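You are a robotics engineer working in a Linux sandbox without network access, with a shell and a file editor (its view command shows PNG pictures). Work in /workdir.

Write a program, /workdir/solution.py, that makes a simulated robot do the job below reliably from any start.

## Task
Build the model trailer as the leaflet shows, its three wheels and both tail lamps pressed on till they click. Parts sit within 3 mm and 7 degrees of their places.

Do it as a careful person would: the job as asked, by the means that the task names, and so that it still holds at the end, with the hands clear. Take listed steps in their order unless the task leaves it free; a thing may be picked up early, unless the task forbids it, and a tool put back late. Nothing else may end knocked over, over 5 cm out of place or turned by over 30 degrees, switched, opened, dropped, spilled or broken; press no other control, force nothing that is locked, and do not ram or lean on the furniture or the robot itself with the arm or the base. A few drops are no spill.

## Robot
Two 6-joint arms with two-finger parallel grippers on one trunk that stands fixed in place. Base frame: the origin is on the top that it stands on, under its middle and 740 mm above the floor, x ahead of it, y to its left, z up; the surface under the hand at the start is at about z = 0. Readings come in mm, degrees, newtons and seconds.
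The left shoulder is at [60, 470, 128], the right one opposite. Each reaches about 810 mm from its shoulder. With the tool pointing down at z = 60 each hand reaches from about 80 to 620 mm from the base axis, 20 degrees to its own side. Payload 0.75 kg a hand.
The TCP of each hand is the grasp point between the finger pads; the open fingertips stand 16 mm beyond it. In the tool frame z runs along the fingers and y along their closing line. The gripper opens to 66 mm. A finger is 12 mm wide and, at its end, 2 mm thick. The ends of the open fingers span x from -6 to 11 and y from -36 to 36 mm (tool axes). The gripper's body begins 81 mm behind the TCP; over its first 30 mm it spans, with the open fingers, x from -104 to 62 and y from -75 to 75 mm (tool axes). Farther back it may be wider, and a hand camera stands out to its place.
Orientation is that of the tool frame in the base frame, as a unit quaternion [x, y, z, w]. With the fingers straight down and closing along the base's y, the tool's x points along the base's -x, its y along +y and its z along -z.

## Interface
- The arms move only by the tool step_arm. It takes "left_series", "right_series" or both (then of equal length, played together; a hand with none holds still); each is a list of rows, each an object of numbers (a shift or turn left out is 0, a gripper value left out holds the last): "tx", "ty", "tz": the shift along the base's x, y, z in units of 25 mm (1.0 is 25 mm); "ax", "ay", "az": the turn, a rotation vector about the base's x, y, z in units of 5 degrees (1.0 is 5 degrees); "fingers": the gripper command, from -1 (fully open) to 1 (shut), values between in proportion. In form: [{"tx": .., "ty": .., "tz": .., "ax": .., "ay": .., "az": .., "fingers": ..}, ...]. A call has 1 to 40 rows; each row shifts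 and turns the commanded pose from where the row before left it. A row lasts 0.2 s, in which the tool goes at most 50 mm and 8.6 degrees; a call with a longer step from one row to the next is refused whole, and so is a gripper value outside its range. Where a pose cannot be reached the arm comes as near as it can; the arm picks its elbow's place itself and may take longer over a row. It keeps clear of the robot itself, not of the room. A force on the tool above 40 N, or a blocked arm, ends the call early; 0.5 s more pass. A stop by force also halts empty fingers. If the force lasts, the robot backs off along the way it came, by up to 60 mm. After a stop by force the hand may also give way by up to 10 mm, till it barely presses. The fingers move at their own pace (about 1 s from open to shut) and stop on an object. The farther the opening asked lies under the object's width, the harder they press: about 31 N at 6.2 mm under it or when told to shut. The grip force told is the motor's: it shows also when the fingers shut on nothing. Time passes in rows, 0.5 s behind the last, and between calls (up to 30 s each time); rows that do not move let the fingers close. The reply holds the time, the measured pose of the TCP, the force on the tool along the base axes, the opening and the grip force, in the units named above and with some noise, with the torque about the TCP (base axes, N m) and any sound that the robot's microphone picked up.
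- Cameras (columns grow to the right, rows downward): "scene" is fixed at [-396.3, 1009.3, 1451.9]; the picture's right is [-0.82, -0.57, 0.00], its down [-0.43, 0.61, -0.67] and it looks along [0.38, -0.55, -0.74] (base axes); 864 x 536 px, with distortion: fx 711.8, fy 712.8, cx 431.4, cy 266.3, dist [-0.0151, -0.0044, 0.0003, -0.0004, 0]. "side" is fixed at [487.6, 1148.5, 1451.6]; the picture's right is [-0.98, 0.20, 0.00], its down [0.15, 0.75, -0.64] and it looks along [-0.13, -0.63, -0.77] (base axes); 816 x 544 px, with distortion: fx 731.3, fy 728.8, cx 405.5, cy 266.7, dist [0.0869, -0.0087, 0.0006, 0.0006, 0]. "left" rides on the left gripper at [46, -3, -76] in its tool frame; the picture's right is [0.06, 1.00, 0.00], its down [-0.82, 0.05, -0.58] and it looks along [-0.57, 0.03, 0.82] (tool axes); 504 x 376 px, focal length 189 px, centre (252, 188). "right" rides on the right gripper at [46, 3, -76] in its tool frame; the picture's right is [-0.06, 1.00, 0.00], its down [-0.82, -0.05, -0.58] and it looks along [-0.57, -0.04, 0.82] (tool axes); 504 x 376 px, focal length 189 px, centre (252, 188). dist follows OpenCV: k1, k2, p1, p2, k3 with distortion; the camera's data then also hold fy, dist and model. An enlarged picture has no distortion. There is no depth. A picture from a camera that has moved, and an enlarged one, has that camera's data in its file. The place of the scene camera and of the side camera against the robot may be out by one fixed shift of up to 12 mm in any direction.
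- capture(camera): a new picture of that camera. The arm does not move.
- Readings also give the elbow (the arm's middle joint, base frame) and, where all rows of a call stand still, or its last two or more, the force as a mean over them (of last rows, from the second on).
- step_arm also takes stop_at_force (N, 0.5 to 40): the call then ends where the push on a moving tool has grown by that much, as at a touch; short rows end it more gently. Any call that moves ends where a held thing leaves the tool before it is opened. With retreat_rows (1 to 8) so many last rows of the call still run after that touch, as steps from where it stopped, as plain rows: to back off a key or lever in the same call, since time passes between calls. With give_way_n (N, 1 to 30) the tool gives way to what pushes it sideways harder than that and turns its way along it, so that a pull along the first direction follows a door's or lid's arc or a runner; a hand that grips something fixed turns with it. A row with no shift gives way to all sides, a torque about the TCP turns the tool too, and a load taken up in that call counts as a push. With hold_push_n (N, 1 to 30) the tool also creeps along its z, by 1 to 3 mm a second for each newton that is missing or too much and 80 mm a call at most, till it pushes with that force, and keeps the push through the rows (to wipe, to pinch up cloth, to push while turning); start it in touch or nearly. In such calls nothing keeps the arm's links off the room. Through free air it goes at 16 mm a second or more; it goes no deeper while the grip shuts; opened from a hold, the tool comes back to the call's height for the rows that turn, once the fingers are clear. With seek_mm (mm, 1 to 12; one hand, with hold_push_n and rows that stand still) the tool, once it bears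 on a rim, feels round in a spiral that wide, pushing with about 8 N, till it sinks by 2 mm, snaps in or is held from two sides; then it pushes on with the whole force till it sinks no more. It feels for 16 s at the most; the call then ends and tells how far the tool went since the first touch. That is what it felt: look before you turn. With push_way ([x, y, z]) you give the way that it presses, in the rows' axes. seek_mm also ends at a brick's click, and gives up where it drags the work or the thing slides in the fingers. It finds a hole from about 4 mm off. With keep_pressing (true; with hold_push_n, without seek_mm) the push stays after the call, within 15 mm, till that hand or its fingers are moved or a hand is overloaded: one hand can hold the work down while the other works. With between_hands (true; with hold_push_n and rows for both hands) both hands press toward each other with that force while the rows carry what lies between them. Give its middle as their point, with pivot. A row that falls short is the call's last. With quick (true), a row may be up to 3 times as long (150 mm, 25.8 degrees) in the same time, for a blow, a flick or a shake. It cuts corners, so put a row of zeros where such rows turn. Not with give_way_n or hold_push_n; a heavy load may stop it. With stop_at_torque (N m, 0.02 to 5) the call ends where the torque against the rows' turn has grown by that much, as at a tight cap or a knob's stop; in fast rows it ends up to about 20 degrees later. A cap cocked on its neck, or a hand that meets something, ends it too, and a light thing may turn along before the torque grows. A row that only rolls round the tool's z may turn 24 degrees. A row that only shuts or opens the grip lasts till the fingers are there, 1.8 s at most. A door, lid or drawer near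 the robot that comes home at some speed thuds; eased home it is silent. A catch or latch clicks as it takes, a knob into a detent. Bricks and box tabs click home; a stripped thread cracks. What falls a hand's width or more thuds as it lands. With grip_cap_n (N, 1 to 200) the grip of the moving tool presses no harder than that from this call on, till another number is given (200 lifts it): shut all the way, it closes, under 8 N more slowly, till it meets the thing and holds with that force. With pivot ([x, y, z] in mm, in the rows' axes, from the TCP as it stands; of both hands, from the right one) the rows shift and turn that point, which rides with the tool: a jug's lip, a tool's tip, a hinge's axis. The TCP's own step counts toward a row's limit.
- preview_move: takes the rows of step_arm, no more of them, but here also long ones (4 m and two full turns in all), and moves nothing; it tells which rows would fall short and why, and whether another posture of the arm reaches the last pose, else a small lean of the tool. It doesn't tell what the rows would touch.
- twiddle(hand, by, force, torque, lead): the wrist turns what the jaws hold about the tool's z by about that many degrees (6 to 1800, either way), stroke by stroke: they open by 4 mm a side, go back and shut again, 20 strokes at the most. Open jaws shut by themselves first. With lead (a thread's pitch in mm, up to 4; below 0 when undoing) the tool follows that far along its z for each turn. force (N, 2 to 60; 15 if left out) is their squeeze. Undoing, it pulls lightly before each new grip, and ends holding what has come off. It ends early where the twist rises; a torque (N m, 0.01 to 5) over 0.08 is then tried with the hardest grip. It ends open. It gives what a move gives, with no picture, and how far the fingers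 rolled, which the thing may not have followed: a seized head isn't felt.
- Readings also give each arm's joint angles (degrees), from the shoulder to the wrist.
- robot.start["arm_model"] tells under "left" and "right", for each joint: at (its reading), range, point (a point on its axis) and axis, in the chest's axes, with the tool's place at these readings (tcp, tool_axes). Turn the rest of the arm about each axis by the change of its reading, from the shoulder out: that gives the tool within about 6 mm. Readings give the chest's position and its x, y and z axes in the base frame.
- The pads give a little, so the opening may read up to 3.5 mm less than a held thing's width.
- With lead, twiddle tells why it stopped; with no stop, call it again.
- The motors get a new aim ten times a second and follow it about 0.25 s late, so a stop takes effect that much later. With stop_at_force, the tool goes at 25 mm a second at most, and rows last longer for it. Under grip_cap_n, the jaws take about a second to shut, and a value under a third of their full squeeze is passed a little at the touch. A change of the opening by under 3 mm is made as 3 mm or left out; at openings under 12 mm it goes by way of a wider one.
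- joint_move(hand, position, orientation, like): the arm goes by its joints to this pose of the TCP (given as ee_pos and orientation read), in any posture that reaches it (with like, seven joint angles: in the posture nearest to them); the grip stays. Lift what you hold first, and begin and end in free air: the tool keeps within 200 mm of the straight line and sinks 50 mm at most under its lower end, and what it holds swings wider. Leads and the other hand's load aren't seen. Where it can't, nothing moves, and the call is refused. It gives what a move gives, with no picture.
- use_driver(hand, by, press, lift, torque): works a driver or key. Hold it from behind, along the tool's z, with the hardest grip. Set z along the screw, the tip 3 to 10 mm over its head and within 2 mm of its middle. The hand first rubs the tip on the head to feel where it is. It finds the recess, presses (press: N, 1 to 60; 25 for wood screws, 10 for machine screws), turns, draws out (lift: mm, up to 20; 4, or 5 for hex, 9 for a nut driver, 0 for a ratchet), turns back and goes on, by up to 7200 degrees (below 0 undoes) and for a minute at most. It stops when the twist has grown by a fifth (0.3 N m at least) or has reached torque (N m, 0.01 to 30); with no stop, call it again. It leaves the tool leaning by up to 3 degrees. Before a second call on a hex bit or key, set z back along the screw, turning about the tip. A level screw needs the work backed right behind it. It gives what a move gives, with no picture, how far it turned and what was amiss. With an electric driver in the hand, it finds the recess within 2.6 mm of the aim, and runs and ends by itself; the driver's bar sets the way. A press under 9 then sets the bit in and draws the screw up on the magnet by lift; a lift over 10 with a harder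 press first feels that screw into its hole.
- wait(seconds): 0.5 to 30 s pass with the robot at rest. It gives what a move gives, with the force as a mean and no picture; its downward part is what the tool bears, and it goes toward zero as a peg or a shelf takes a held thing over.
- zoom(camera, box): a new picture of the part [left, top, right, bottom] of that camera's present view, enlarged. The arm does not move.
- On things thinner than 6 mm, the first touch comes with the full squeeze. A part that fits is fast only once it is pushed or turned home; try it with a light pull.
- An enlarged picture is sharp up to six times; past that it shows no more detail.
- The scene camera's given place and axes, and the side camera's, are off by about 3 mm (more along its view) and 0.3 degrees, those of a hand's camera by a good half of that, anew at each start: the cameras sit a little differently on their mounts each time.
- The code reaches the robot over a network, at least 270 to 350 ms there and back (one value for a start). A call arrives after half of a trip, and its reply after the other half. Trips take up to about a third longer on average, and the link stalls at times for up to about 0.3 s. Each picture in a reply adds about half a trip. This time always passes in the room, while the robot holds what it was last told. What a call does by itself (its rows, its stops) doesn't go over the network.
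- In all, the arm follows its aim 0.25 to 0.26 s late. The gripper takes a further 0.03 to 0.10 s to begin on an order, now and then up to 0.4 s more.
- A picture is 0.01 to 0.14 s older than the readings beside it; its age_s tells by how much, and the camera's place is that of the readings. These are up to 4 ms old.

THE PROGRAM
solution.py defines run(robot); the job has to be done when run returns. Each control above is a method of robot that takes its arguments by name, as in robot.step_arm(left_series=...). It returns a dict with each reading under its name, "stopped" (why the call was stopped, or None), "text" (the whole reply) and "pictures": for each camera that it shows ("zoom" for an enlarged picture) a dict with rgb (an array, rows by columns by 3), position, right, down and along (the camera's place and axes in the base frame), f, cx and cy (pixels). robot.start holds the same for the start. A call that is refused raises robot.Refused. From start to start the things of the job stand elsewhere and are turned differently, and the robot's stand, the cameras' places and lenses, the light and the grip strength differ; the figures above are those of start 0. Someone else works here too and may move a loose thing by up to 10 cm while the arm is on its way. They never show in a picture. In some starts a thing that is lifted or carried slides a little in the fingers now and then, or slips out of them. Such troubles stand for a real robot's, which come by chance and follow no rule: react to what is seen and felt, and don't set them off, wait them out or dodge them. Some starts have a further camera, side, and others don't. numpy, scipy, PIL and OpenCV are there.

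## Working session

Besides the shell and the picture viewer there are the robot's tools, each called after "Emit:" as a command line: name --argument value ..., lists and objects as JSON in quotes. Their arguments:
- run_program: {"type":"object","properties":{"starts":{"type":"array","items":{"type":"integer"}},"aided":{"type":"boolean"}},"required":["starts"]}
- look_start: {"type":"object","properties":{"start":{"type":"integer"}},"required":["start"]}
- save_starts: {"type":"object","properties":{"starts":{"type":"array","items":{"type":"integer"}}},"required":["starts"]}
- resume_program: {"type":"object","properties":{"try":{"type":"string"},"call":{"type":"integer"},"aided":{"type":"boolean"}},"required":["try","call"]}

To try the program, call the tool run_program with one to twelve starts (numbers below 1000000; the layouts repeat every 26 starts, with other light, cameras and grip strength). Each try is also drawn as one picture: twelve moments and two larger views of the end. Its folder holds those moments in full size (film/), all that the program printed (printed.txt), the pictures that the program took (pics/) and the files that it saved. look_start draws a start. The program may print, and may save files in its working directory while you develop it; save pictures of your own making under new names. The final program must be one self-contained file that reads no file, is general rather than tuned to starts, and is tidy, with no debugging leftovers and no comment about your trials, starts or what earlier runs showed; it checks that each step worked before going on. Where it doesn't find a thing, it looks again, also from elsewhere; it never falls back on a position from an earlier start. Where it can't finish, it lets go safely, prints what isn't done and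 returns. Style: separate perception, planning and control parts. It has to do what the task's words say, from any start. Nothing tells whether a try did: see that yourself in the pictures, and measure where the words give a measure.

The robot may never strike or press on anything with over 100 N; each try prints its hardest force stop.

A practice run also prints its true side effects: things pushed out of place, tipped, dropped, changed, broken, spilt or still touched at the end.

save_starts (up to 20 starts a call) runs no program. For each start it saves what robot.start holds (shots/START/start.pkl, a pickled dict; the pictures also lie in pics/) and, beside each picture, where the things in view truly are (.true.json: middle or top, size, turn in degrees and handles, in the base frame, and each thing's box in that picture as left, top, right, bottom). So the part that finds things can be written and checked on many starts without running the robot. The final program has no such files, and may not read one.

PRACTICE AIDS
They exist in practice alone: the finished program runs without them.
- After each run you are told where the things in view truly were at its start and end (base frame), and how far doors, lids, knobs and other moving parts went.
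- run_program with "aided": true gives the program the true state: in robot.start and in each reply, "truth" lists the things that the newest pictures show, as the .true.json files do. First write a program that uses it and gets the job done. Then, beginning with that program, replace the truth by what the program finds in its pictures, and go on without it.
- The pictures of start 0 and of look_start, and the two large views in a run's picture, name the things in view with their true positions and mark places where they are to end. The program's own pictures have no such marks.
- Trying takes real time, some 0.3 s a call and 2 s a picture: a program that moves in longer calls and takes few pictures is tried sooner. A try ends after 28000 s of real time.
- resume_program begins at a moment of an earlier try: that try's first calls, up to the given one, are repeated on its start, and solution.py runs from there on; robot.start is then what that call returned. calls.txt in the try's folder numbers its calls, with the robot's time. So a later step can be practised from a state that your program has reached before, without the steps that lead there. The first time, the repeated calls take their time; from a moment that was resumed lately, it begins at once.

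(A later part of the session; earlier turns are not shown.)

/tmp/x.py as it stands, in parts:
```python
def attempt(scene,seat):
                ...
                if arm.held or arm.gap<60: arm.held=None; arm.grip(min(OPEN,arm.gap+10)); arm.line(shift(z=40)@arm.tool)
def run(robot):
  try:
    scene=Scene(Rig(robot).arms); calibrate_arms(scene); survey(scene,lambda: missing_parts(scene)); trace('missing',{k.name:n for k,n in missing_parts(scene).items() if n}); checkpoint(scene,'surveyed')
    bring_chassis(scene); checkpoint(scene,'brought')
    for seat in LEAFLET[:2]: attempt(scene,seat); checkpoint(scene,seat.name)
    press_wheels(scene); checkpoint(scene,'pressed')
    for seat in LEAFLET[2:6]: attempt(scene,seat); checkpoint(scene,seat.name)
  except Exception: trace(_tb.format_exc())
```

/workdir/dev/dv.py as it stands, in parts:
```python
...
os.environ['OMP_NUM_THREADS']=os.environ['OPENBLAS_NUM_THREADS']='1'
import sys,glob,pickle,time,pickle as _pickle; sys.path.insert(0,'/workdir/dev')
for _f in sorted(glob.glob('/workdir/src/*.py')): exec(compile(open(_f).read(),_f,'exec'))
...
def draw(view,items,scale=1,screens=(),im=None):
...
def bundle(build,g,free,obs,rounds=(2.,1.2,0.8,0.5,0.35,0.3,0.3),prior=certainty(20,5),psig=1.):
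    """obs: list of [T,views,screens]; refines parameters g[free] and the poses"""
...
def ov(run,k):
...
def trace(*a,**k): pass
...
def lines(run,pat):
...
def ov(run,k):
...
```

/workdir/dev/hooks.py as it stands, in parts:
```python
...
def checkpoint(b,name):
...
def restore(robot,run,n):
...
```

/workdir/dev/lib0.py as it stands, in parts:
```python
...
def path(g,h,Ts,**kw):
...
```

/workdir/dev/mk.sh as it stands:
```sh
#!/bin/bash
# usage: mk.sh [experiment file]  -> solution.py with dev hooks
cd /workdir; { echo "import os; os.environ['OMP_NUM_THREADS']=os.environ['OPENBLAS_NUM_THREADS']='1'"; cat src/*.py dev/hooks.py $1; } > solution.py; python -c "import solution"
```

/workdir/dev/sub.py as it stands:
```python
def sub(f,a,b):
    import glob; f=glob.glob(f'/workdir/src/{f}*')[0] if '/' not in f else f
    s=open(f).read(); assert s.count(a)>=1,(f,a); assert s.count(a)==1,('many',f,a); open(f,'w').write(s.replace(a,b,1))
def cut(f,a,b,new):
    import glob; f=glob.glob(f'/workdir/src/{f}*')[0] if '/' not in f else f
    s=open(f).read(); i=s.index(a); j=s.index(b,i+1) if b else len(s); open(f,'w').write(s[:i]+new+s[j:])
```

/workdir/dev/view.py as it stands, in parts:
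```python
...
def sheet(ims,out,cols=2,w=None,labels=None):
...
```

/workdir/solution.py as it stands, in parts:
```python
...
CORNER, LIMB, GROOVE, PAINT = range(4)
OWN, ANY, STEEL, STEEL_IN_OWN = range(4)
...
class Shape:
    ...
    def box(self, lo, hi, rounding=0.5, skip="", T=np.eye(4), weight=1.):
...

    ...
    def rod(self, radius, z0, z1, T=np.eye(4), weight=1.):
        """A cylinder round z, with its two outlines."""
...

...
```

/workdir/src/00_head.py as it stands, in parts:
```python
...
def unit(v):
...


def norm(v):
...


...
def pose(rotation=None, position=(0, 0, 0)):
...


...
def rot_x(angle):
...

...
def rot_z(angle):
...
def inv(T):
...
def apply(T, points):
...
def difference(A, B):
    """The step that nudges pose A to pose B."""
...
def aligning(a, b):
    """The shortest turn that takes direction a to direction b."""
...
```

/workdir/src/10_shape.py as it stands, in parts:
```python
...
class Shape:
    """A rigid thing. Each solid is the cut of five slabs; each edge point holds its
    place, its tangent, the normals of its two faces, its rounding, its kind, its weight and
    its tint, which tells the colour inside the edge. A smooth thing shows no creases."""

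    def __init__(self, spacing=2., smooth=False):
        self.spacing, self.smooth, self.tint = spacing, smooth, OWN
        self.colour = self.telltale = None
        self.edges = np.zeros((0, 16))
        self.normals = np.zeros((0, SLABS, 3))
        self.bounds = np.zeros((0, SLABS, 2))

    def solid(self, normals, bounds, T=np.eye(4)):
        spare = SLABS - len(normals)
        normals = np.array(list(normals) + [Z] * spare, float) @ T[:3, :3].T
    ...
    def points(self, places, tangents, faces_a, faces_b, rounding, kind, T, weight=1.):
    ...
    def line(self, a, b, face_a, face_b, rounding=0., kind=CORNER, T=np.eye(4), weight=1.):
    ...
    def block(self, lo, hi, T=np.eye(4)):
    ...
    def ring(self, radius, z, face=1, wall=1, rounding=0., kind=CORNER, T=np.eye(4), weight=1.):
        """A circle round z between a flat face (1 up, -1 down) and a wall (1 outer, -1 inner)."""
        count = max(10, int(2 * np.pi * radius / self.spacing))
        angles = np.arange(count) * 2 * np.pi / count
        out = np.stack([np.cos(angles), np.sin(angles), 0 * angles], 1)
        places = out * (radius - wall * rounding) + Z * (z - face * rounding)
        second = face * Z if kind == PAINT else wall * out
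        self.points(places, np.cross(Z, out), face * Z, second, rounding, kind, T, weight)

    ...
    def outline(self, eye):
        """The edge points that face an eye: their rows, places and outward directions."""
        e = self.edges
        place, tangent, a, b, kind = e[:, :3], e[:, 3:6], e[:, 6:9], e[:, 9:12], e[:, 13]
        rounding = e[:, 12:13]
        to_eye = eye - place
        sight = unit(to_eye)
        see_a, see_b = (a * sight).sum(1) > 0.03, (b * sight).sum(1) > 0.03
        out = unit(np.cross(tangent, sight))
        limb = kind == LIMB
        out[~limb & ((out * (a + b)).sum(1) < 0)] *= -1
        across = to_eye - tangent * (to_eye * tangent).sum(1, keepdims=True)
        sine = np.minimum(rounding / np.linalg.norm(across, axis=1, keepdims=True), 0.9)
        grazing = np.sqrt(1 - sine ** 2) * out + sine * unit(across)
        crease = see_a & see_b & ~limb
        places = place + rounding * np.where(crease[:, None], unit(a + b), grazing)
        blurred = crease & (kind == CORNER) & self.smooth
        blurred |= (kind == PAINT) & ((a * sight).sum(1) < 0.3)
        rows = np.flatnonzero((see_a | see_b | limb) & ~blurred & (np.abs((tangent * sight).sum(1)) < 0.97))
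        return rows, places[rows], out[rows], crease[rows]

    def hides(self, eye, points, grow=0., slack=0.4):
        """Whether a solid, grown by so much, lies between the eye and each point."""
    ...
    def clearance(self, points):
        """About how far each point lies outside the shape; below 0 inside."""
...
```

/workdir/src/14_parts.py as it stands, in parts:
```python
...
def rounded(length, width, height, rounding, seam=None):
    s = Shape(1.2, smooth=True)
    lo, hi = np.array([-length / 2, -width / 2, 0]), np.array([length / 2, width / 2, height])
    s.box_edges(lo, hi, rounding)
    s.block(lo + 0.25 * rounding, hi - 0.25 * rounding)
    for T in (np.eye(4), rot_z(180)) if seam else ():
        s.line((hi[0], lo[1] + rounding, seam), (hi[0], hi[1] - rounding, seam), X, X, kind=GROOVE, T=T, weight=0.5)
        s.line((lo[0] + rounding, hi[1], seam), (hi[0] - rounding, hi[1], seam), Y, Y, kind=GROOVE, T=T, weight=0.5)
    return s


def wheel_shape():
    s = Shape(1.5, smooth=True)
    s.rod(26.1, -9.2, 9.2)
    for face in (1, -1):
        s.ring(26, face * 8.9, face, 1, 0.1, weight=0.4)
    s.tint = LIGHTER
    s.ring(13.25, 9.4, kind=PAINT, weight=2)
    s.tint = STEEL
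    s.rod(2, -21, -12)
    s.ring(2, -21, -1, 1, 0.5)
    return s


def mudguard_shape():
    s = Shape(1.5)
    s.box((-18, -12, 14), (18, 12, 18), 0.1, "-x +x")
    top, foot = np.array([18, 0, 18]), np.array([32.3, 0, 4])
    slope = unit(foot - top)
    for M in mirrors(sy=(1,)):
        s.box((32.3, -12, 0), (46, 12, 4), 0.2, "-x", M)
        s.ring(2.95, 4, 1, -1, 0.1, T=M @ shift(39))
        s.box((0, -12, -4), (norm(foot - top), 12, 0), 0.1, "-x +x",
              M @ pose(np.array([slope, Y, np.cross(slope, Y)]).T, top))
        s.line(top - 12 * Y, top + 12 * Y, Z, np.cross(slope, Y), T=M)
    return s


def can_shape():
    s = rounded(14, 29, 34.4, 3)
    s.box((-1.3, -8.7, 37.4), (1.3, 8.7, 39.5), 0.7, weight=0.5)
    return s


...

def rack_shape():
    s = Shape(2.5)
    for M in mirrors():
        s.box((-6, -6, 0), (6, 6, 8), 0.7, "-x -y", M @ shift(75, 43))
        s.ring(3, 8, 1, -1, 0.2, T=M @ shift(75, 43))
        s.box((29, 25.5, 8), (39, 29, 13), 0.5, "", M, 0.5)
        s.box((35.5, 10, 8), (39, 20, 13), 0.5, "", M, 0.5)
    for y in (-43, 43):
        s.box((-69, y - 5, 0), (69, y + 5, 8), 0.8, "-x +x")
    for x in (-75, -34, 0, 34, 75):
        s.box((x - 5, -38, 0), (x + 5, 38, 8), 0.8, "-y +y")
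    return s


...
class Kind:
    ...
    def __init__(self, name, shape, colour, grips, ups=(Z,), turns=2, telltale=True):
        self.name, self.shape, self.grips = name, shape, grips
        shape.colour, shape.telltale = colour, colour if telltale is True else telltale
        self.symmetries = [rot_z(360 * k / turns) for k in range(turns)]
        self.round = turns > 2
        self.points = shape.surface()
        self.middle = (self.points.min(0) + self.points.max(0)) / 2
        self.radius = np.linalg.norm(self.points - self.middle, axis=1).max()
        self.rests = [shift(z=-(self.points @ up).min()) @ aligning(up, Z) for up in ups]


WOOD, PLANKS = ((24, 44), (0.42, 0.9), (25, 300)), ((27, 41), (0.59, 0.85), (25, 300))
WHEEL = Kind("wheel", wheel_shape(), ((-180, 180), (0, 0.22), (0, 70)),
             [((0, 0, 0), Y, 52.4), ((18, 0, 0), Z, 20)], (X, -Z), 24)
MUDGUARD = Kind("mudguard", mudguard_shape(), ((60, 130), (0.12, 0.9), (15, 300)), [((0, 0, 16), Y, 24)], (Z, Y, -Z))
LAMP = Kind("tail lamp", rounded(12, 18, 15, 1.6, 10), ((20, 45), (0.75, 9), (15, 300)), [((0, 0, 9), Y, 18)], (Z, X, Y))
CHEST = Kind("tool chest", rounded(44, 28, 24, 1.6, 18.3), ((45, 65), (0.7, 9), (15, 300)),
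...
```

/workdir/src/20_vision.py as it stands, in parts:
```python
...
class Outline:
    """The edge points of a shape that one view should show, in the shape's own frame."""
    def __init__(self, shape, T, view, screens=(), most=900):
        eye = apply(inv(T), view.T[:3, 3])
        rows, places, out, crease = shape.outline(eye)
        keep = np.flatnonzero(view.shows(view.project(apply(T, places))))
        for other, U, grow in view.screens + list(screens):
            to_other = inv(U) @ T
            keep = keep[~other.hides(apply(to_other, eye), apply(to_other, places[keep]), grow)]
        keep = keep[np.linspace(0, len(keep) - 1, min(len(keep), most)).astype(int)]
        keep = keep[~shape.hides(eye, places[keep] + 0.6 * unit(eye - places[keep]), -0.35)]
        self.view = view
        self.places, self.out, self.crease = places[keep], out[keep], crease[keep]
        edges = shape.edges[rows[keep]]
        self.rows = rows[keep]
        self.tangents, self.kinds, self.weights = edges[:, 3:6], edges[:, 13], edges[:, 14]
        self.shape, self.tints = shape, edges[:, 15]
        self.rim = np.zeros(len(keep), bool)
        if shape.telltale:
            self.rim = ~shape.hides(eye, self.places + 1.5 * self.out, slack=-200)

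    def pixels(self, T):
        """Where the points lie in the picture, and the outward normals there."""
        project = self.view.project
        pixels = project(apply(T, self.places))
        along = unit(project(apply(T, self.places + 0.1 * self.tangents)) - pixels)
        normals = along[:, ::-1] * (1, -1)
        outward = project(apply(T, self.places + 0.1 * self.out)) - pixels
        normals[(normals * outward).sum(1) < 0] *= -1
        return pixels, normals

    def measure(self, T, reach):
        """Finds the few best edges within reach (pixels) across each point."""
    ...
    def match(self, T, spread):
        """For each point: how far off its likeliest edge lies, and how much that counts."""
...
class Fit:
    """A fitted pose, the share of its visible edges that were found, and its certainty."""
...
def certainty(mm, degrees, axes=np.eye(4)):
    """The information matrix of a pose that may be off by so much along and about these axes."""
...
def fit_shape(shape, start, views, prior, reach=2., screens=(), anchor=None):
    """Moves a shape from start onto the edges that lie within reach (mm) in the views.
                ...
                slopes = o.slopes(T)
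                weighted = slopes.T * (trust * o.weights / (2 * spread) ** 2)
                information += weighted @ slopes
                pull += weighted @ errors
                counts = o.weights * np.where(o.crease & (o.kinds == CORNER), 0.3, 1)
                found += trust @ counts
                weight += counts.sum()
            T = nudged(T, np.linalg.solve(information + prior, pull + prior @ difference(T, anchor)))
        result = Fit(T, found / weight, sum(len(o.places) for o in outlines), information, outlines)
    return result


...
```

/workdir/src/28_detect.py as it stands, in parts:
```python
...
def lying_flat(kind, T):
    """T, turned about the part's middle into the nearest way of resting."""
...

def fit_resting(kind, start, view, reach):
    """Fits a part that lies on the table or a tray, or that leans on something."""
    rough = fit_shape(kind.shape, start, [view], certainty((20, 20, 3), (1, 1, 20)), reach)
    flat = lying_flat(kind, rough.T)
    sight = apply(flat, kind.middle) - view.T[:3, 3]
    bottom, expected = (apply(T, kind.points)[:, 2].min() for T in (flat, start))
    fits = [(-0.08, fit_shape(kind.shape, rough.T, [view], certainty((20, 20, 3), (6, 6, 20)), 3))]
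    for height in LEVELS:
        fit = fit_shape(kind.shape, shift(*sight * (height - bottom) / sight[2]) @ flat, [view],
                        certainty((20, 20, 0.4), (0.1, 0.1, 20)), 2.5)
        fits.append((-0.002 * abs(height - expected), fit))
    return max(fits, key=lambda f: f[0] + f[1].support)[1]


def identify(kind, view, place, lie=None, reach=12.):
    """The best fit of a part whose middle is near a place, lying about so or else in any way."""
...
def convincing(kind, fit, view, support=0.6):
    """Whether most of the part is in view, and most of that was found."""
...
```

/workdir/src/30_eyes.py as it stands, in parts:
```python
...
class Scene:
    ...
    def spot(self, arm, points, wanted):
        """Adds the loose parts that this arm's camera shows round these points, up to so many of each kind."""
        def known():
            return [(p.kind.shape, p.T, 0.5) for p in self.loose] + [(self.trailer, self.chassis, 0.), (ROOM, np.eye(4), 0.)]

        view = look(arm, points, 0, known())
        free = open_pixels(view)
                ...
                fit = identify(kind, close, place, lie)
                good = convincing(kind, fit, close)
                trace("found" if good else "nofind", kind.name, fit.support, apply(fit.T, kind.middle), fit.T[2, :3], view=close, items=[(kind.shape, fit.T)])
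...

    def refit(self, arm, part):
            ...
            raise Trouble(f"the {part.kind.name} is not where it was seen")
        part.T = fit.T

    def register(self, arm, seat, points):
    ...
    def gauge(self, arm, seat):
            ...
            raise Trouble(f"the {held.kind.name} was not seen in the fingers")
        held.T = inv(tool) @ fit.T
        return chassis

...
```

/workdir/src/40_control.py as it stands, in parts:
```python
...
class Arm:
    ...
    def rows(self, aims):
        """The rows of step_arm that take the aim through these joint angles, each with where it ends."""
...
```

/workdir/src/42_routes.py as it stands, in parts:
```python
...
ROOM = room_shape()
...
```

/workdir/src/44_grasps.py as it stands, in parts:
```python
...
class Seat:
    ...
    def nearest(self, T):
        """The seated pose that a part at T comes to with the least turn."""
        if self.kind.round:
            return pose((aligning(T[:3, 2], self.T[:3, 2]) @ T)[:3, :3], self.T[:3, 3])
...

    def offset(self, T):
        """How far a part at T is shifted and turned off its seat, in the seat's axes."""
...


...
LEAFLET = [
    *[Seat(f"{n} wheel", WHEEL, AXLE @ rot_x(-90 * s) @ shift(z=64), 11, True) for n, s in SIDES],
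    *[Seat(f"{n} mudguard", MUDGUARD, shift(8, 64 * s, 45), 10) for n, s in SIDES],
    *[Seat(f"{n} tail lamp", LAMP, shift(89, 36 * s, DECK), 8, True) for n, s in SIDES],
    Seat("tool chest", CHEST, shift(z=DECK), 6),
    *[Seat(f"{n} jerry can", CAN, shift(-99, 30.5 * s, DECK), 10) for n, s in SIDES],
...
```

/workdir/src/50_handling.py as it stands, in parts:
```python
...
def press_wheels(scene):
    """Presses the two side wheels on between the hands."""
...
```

View /tmp/v.png

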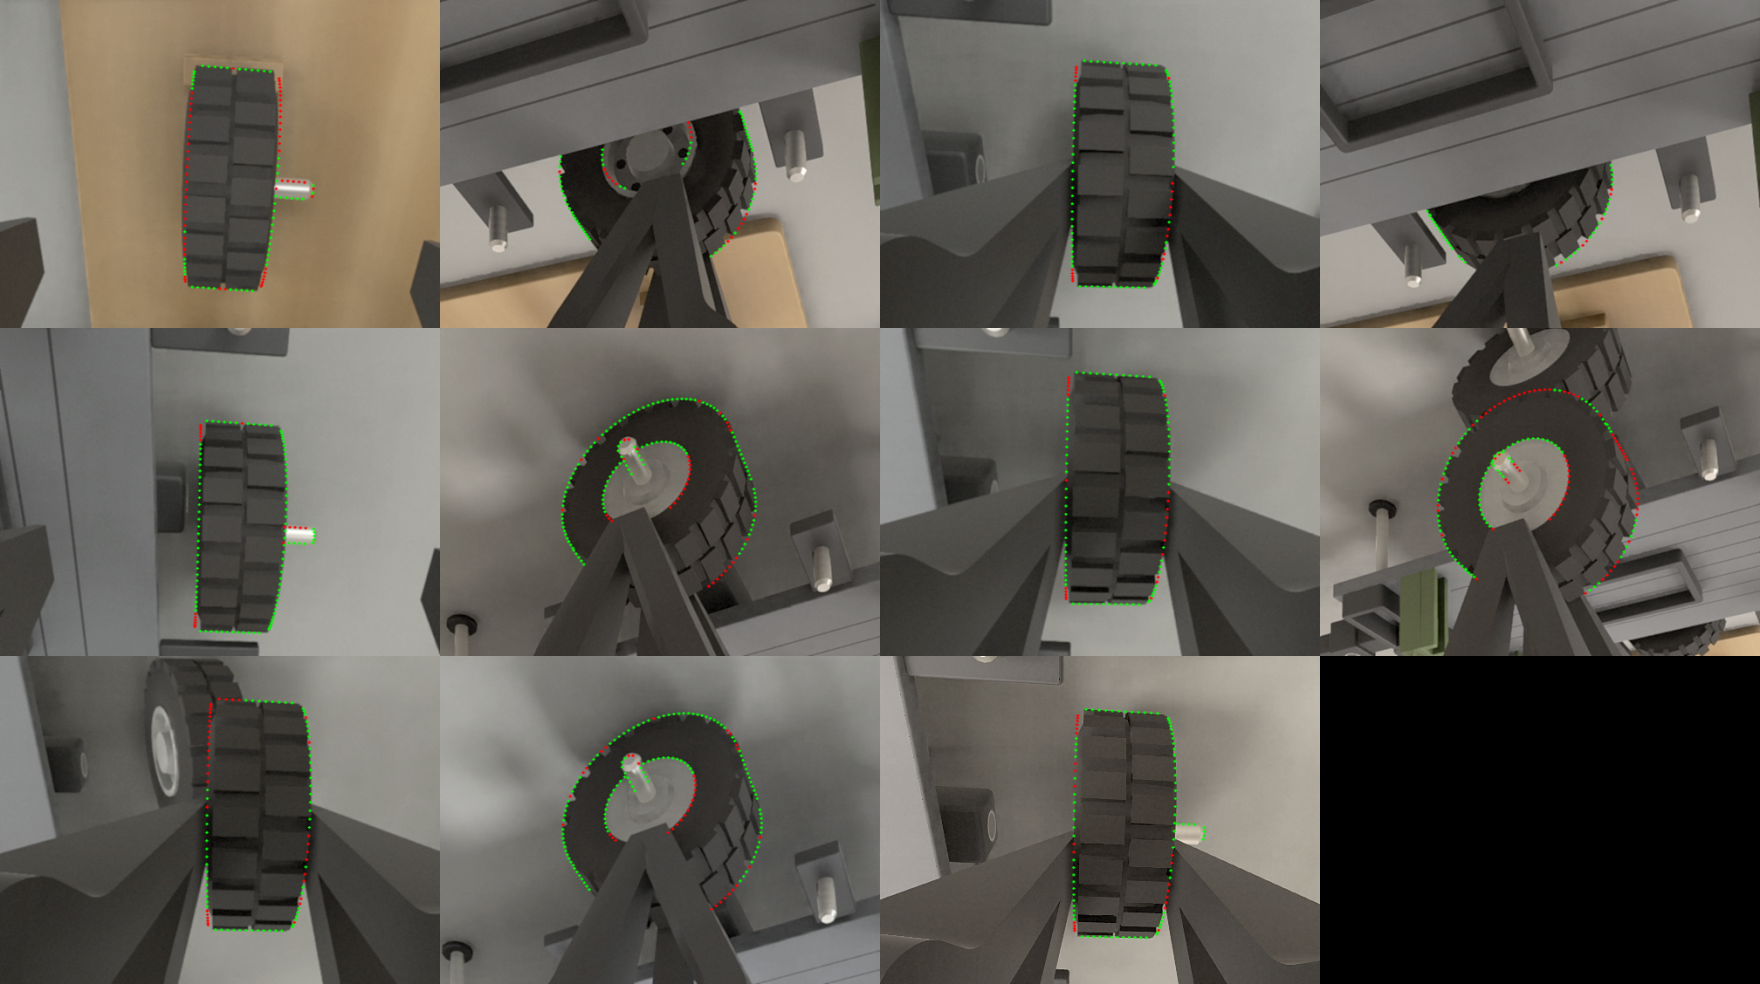

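```bash
cd /workdir && cat > /tmp/e.py <<'E'
import sys; sys.path.insert(0,'/workdir/dev')
from sub import *
cut('20','        self.view = view\n        self.places','    def pixels','''        rim = np.zeros(len(places), bool)
        if shape.telltale:
            rim[keep] = ~shape.hides(eye, places[keep] + 0.6 * out[keep], slack=-200)
            keep = keep[rim[keep] | (shape.edges[rows[keep], 15] != DARKER)]
        self.shape, self.view, self.rows = shape, view, rows[keep]
        self.places, self.out, self.crease, self.rim = places[keep], out[keep], crease[keep], rim[keep]
        edges = shape.edges[self.rows]
        self.tangents, self.kinds, self.weights, self.tints = edges[:, 3:6], *edges[:, 13:].T

''')
E
python /tmp/e.py; cat > /tmp/a.py <<'E'
exec(open('/workdir/dev/dv.py').read())
def build(g):
    s = Shape(1.5, smooth=True); s.colour=WHEEL.shape.colour; s.telltale=WHEEL.shape.telltale
    s.tint=DARKER
    s.rod(g['r'], -8.5, 8.5)
    for face in (1, -1):
        s.ring(g['r2'], face * g['h'], face, 1, 0.1, weight=0.5)
        for k in range(8):
            T=rot_z(45*k)
            s.block((17,-8,-9.9),(20,8,9.9),T)
            s.line((g['rb'],-7.5,face*g['hb']),(g['rb'],7.5,face*g['hb']),unit((0.25,0,face)),unit((-0.25,0,face)),T=T,weight=0.5)
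    s.tint = LIGHTER
    s.ring(g['ro'], g['zo'], kind=PAINT, weight=1.5)
    s.ring(g['ri'], g['zi'], -1, kind=PAINT, weight=1.5)
    s.tint = STEEL
    s.rod(g['rs'], -20.5, -12, weight=3)
    s.ring(g['rs'], g['zs'], -1, 1, 0.5, weight=2)
    return s
g=dict(r=26.1,r2=26,h=8.7,ro=13.25,zo=9.4,ri=13.3,zi=-9.,rs=2,zs=-21,hb=10,rb=18.5)
S=build(g); obs=[]
for run,ks in (('016_start0',[51,53,54,55,58,59,60,62,63,65]),('016_start4',[50,51,52,54])):
    for k in ks:
        V,P,d=ov(run,k); T=P[-1]@rot_x(180)
        f=fit_shape(S,T,V,certainty(5,5),4); f=fit_shape(S,f.T,V,certainty(5,5),2); f2=fit_shape(S,P[-1],V,certainty(5,5),4); print(k,round(f.support,2),round(f2.support,2),difference(T,f.T)[:3]); obs.append([f.T,V,()])
g=bundle(build,g,list(g),obs)
S=build(g)
sheet([draw(v,[(S,o[0])]) for i in (0,1,7,13,10) for o in [obs[i]] for v in o[1]],'/tmp/v.png',4,w=440)
E
rm /tmp/v.png; python /tmp/a.py
```

```text
51 0.54 0.5 [0.55 0.02 0.12]
53 0.72 0.64 [0.19 1.01 0.49]
54 0.72 0.74 [0.24 0.91 0.56]
55 0.74 0.72 [0.17 0.76 0.4 ]
58 0.75 0.8 [0.1  0.51 0.14]
59 0.67 0.7 [ 0.09 -0.18  0.42]
60 0.66 0.5 [0.65 0.02 0.1 ]
62 0.55 0.53 [-0.15 -0.33  0.36]
63 0.58 0.51 [0.56 0.03 0.53]
65 0.43 0.48 [-0.12  0.39  0.13]
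50 0.65 0.53 [-1.06  0.57  3.42]
51 0.64 0.51 [-1.01 -0.22  2.77]
52 0.63 0.51 [0.45 0.05 0.52]
54 0.54 0.52 [-0.18  0.93  0.26]
r=25.98, r2=25.95, h=8.78, ro=12.26, zo=11.47?, ri=13.10, zi=-8.16, rs=1.58, zs=-21.35, hb=10.03, rb=18.41?
```

View /tmp/v.png

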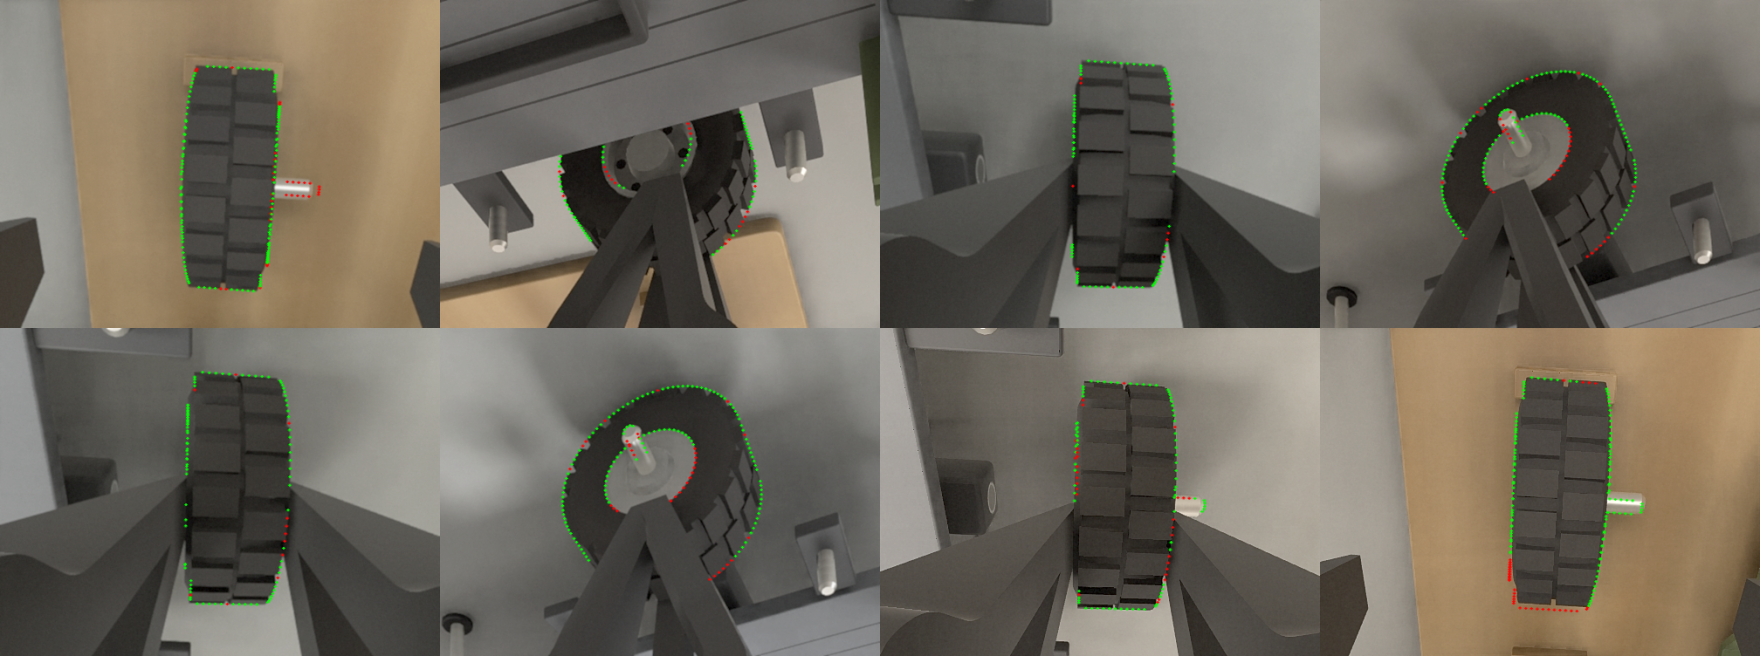

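```bash
cd /workdir && cat > /tmp/e.py <<'E'
import sys; sys.path.insert(0,'/workdir/dev')
from sub import *
sub('10','self.points(places, np.cross(Z, out), face * Z','self.points(places, np.cross(face * Z, out), face * Z')
sub('10','out[~limb & ((out','out[(kind == CORNER) & ((out')
sub('/tmp/a.py',"-12, weight=3)","-12, weight=0.5)")
sub('/tmp/a.py',"0.5, weight=2)","0.5, weight=0.5)")
sub('/tmp/a.py',"print(k,round(f.support,2),round(f2.support,2),difference(T,f.T)[:3])","print(k,round(f.support,2),end=', ')")
sub('/tmp/a.py',"list(g),obs)","[k for k in g if k!='rs'],obs)")
E
python /tmp/e.py; rm /tmp/v.png; python /tmp/a.py
```

```text
51 0.68, 53 0.88, 54 0.88, 55 0.88, 58 0.86, 59 0.81, 60 0.7, 62 0.65, 63 0.69, 65 0.59, 50 0.7, 51 0.72, 52 0.7, 54 0.69, r=25.95, r2=25.95, h=8.78, ro=13.27, zo=9.45?, ri=13.01, zi=-8.34, zs=-21.21, hb=10.14, rb=17.62?
```

View /tmp/v.png

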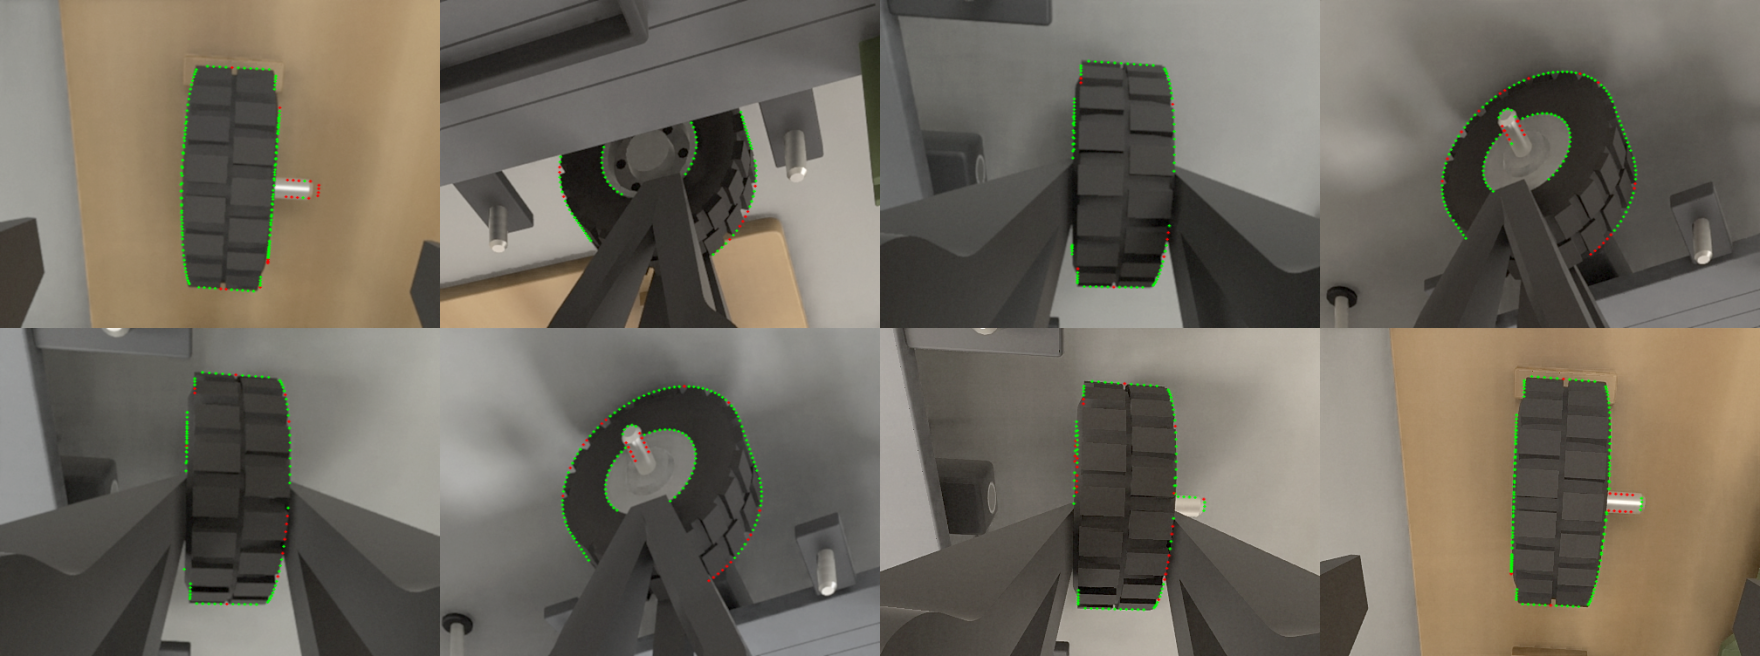

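```bash
cd /workdir && cat > /tmp/e.py <<'E'
import sys; sys.path.insert(0,'/workdir/dev')
from sub import *
cut('14','def wheel_shape','def mudguard_shape','''def wheel_shape():
    s = Shape(1.5, smooth=True, clarity=0.8)
    s.tint = DARKER
    s.rod(26, -8.5, 8.5)
    for face in (1, -1):
        s.ring(26, face * 8.8, face, 1, 0.1, weight=0.5)
        for T in map(rot_z, range(0, 360, 45)):
            s.block((17, -8, 0), (20, 8, 9.9), T @ rot_x(90 - 90 * face))
            s.line((18, -7.5, face * 10.1), (18, 7.5, face * 10.1), unit((1, 0, 4 * face)), unit((-1, 0, 4 * face)), T=T, weight=0.5)
    s.tint = LIGHTER
    s.ring(13.25, 9.4, kind=PAINT, weight=1.5)
    s.ring(13, -8.4, -1, kind=PAINT, weight=1.5)
    s.tint = STEEL
    s.rod(2.1, -21, -12, weight=0.5)
    s.ring(2.1, -21, -1, 1, 0.5, weight=0.5)
    return s


''')
sub('10','''    its tint, which tells the colour inside the edge. A smooth thing shows no creases."""

    def __init__(self, spacing=2., smooth=False):
        self.spacing, self.smooth, self.tint = spacing, smooth, OWN''','''    its tint, which tells the colour inside the edge. A smooth thing shows no creases; clarity
    tells how well the edges show as against those of a plain box."""

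    def __init__(self, spacing=2., smooth=False, clarity=1.):
        self.spacing, self.smooth, self.clarity, self.tint = spacing, smooth, clarity, OWN''')
sub('20','Fit(T, found / weight,','Fit(T, found / weight / shape.clarity,')
sub('14','''    s = rounded(14, 29, 34.4, 3)
''','''    s = rounded(14, 29, 34.4, 3)
    s.clarity = 0.88
''')
sub('14','''    s = Shape(1.2, smooth=True)
    s.rod(10, 0, 25)''','''    s = Shape(1.2, smooth=True, clarity=0.82)
    s.rod(10, 0, 25)''')
sub('14','''def rack_shape():
    s = Shape(2.5)''','''def rack_shape():
    s = Shape(2.5, clarity=0.85)''')
sub('14','(X, -Z), 24)','(X, -Z, unit((0.45, 0, 1))), 24)')
sub('28','def fit_resting','''def stub_evidence(T, view):
    """How much speaks for a wheel's stub being where this pose has it."""
    outline = Outline(WHEEL.shape, T, view)
    if not (outline.tints == STEEL).any():
        return 0.
    outline.measure(T, 6)
    return (outline.match(T, 2.)[1] - 0.4)[outline.tints == STEEL].sum()


def fit_resting''')
sub('28','''    flat = lying_flat(kind, rough.T)
''','''    if kind is WHEEL and abs(rough.T[2, 2]) < 0.5:
        rough.T = max((rough.T, rough.T @ rot_x(180)), key=lambda T: stub_evidence(T, view))
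    flat = lying_flat(kind, rough.T)
''')
sub('30','''        held.T = inv(tool) @ fit.T
''','''        held.T = held.kind.nearest(inv(tool) @ fit.T, held.T)
''')
sub('30','''        part.T = fit.T
''','''        part.T = part.kind.nearest(fit.T, part.T)
''')
sub('14','''for up in ups]
''','''for up in ups]

    def nearest(self, T, other):
        """The pose that looks like T and is turned least from another."""
        if self.round:
            return pose((aligning(other[:3, 2], T[:3, 2]) @ other)[:3, :3], T[:3, 3])
        return min((T @ S for S in self.symmetries), key=lambda U: norm(difference(U, other)[3:]))
''')
cut('44','''        if self.kind.round:''','    def offset','''        return self.kind.nearest(self.T, T)

''')
E
python /tmp/e.py; cat > /tmp/a.py <<'E'
exec(open('/workdir/dev/dv.py').read())
for run in ('016_start0','016_start3','016_start4','015_start14'):
    for k,l in lines(run,'(found|nofind|refit) wheel')[:22]:
        V,P,d=ov(run,k); v=V[0]; pl=apply(P[0],WHEEL.middle)
        f=identify(WHEEL,v,pl) if 'refit' not in l else fit_resting(WHEEL,P[0],v,6)
        if f.support>.4: print(run[-7:],k,l.split()[2],round(f.support,2),f.T[:3,3].round(),f.T[:3,2],round(stub_evidence(f.T,v),1),round(stub_evidence(f.T@rot_x(180),v),1))
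E
python /tmp/a.py
```

```text
_start0 15 nofind 0.67 [ 159. -441.   32.] [ 1.   -0.01 -0.06] -0.5 -3.9
_start0 16 nofind 0.67 [ 106. -391.   32.] [ 1.   -0.01  0.  ] 0.0 -1.7
_start0 27 found 1.09 [242. 393.  32.] [-1.    0.01  0.  ] 5.0 -5.5
_start0 29 found 1.11 [241. 307.  32.] [-1.    0.01  0.  ] 4.6 -5.9
_start0 30 found 1.1 [241. 222.  32.] [-1.    0.01  0.  ] 5.4 -5.5
_start0 51 refit 0.87 [242. 393.  33.] [-1.    0.01 -0.  ] 7.3 -5.6
_start0 60 refit 0.9 [242. 307.  33.] [-1.    0.01  0.  ] 6.2 -5.4
_start0 63 refit 0.88 [241. 222.  33.] [-1.    0.01 -0.  ] 5.8 -5.6
_start3 30 found 1.02 [281. 344.  32.] [-1.    0.01 -0.  ] 4.2 -5.8
_start3 31 found 1.05 [280. 259.  32.] [-1.    0.01 -0.  ] 3.4 -5.9
_start3 32 found 1.06 [279. 173.  32.] [-1.    0.01  0.  ] 4.0 -5.4
_start4 29 found 1.1 [229. 394.  33.] [-1.   -0.01  0.01] 5.9 -5.5
_start4 30 found 1.11 [229. 309.  33.] [-1.   -0.    0.01] 6.3 -5.9
_start4 31 found 1.09 [230. 223.  32.] [-1.   -0.    0.01] 6.2 -5.5
_start4 50 refit 0.96 [228. 394.  35.] [-1.    0.01  0.06] 7.5 -5.5
_start4 51 refit 0.9 [229. 309.  33.] [-1.   -0.01 -0.  ] 4.3 -5.5
_start4 52 refit 0.87 [229. 223.  33.] [-1.   -0.01 -0.  ] 4.7 -5.5
_start4 57 found 1.1 [229. 394.  33.] [-1.   -0.01  0.01] 5.9 -5.5
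_start4 58 found 1.04 [229. 309.  32.] [-1. -0.  0.] 6.2 -5.8
_start4 59 nofind 0.54 [241.  61.  34.] [ 0.04 -0.41  0.91] 0.2 -2.0
_start4 61 nofind 0.98 [211. -63.  26.] [ 0.03  1.   -0.  ] 8.3 0.0
_start4 66 nofind 0.49 [237.  55.  26.] [ 0.05 -0.37  0.93] 0.0 0.0
start14 29 found 1.04 [180. 394.  32.] [-1.  0. -0.] 6.0 -5.5
start14 30 found 1.03 [180. 309.  32.] [-1.    0.01 -0.  ] 6.1 -5.9
start14 31 found 1.09 [179. 224.  32.] [-1.  0. -0.] 6.4 -3.6
```

```bash
cd /workdir && python - <<'E'
import sys; sys.path.insert(0,'/workdir/dev')
from sub import *
sub('30','good = convincing(kind, fit, close)','good = convincing(kind, fit, close) and ROOM.clearance(apply(fit.T, kind.points)).min() > -15')
cut('/tmp/x.py','def run(robot)',None,'''def run(robot):
  try:
    scene=restore(robot,'016_start0',95)
    for p in scene.loose:
        if p.kind is WHEEL: p.T=p.T@rot_x(180)
    for seat in LEAFLET[:2]: attempt(scene,seat); checkpoint(scene,seat.name)
    press_wheels(scene); checkpoint(scene,'pressed')
    for seat in LEAFLET[4:5]: attempt(scene,seat); checkpoint(scene,seat.name)
  except Exception: trace(_tb.format_exc())
''')
E
dev/mk.sh /tmp/x.py
```

```text
(no output)
```

Emit:
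resume_program --try "016_start0" --call 95

```text
start 0: the program ran to its end; ended at 572 s after 356 calls; force stops 0; side effects: none; picture: runs/017_start0/film.png
truly, at the start (base frame, mm): trailer chassis middle [226.0, -16.0, 46.0], turned 41.0 degrees; trailer mudguard middle [472.0, 371.0, 13.0], turned 97.0 degrees; long side board middle [370.0, 350.0, 22.0], turned -90.0 degrees; short end board middle [370.0, 224.0, 22.0], turned -90.0 degrees; jerry can middle [250.0, -220.0, 26.0], turned -125.0 degrees; trailer mudguard middle [157.0, 301.0, 13.0], turned 22.0 degrees; long side board middle [430.0, 350.0, 22.0], turned -90.0 degrees; short end board middle [430.0, 224.0, 22.0], turned -90.0 degrees; jerry can middle [172.0, -206.0, 20.0], turned -178.0 degrees; model gas bottle middle [143.0, -262.0, 19.0], turned 160.0 degrees; model tool chest middle [299.0, -262.0, 18.0], turned -87.0 degrees; roof rack middle [413.0, -326.0, 21.0], turned -87.0 degrees; roof tent case middle [306.0, -382.0, 16.0], turned -87.0 degrees; trailer wheel middle [235.0, 393.0, 32.0], turned -90.0 degrees; trailer wheel middle [235.0, 308.0, 32.0], turned -90.0 degrees; trailer wheel middle [235.0, 223.0, 32.0], turned -90.0 degrees
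truly, at the end (base frame, mm): trailer chassis middle [275.0, 31.0, 46.0], turned 177.0 degrees; trailer mudguard middle [472.0, 371.0, 13.0], turned 97.0 degrees; long side board middle [370.0, 350.0, 22.0], turned -90.0 degrees; short end board middle [370.0, 224.0, 22.0], turned -90.0 degrees; jerry can middle [250.0, -220.0, 26.0], turned -125.0 degrees; trailer mudguard middle [157.0, 301.0, 13.0], turned 22.0 degrees; long side board middle [430.0, 350.0, 22.0], turned -90.0 degrees; short end board middle [430.0, 224.0, 22.0], turned -90.0 degrees; jerry can middle [172.0, -206.0, 20.0], turned -178.0 degrees; model gas bottle middle [143.0, -262.0, 19.0], turned 160.0 degrees; model tool chest middle [299.0, -262.0, 18.0], turned -87.0 degrees; roof rack middle [413.0, -326.0, 21.0], turned -87.0 degrees; roof tent case middle [306.0, -382.0, 16.0], turned -87.0 degrees; trailer wheel middle [213.0, 95.0, 27.0], turned 177.0 degrees; trailer wheel middle [204.0, -22.0, 16.0], turned -16.0 degrees; trailer wheel middle [213.0, -52.0, 25.0], turned -2.0 degrees
```

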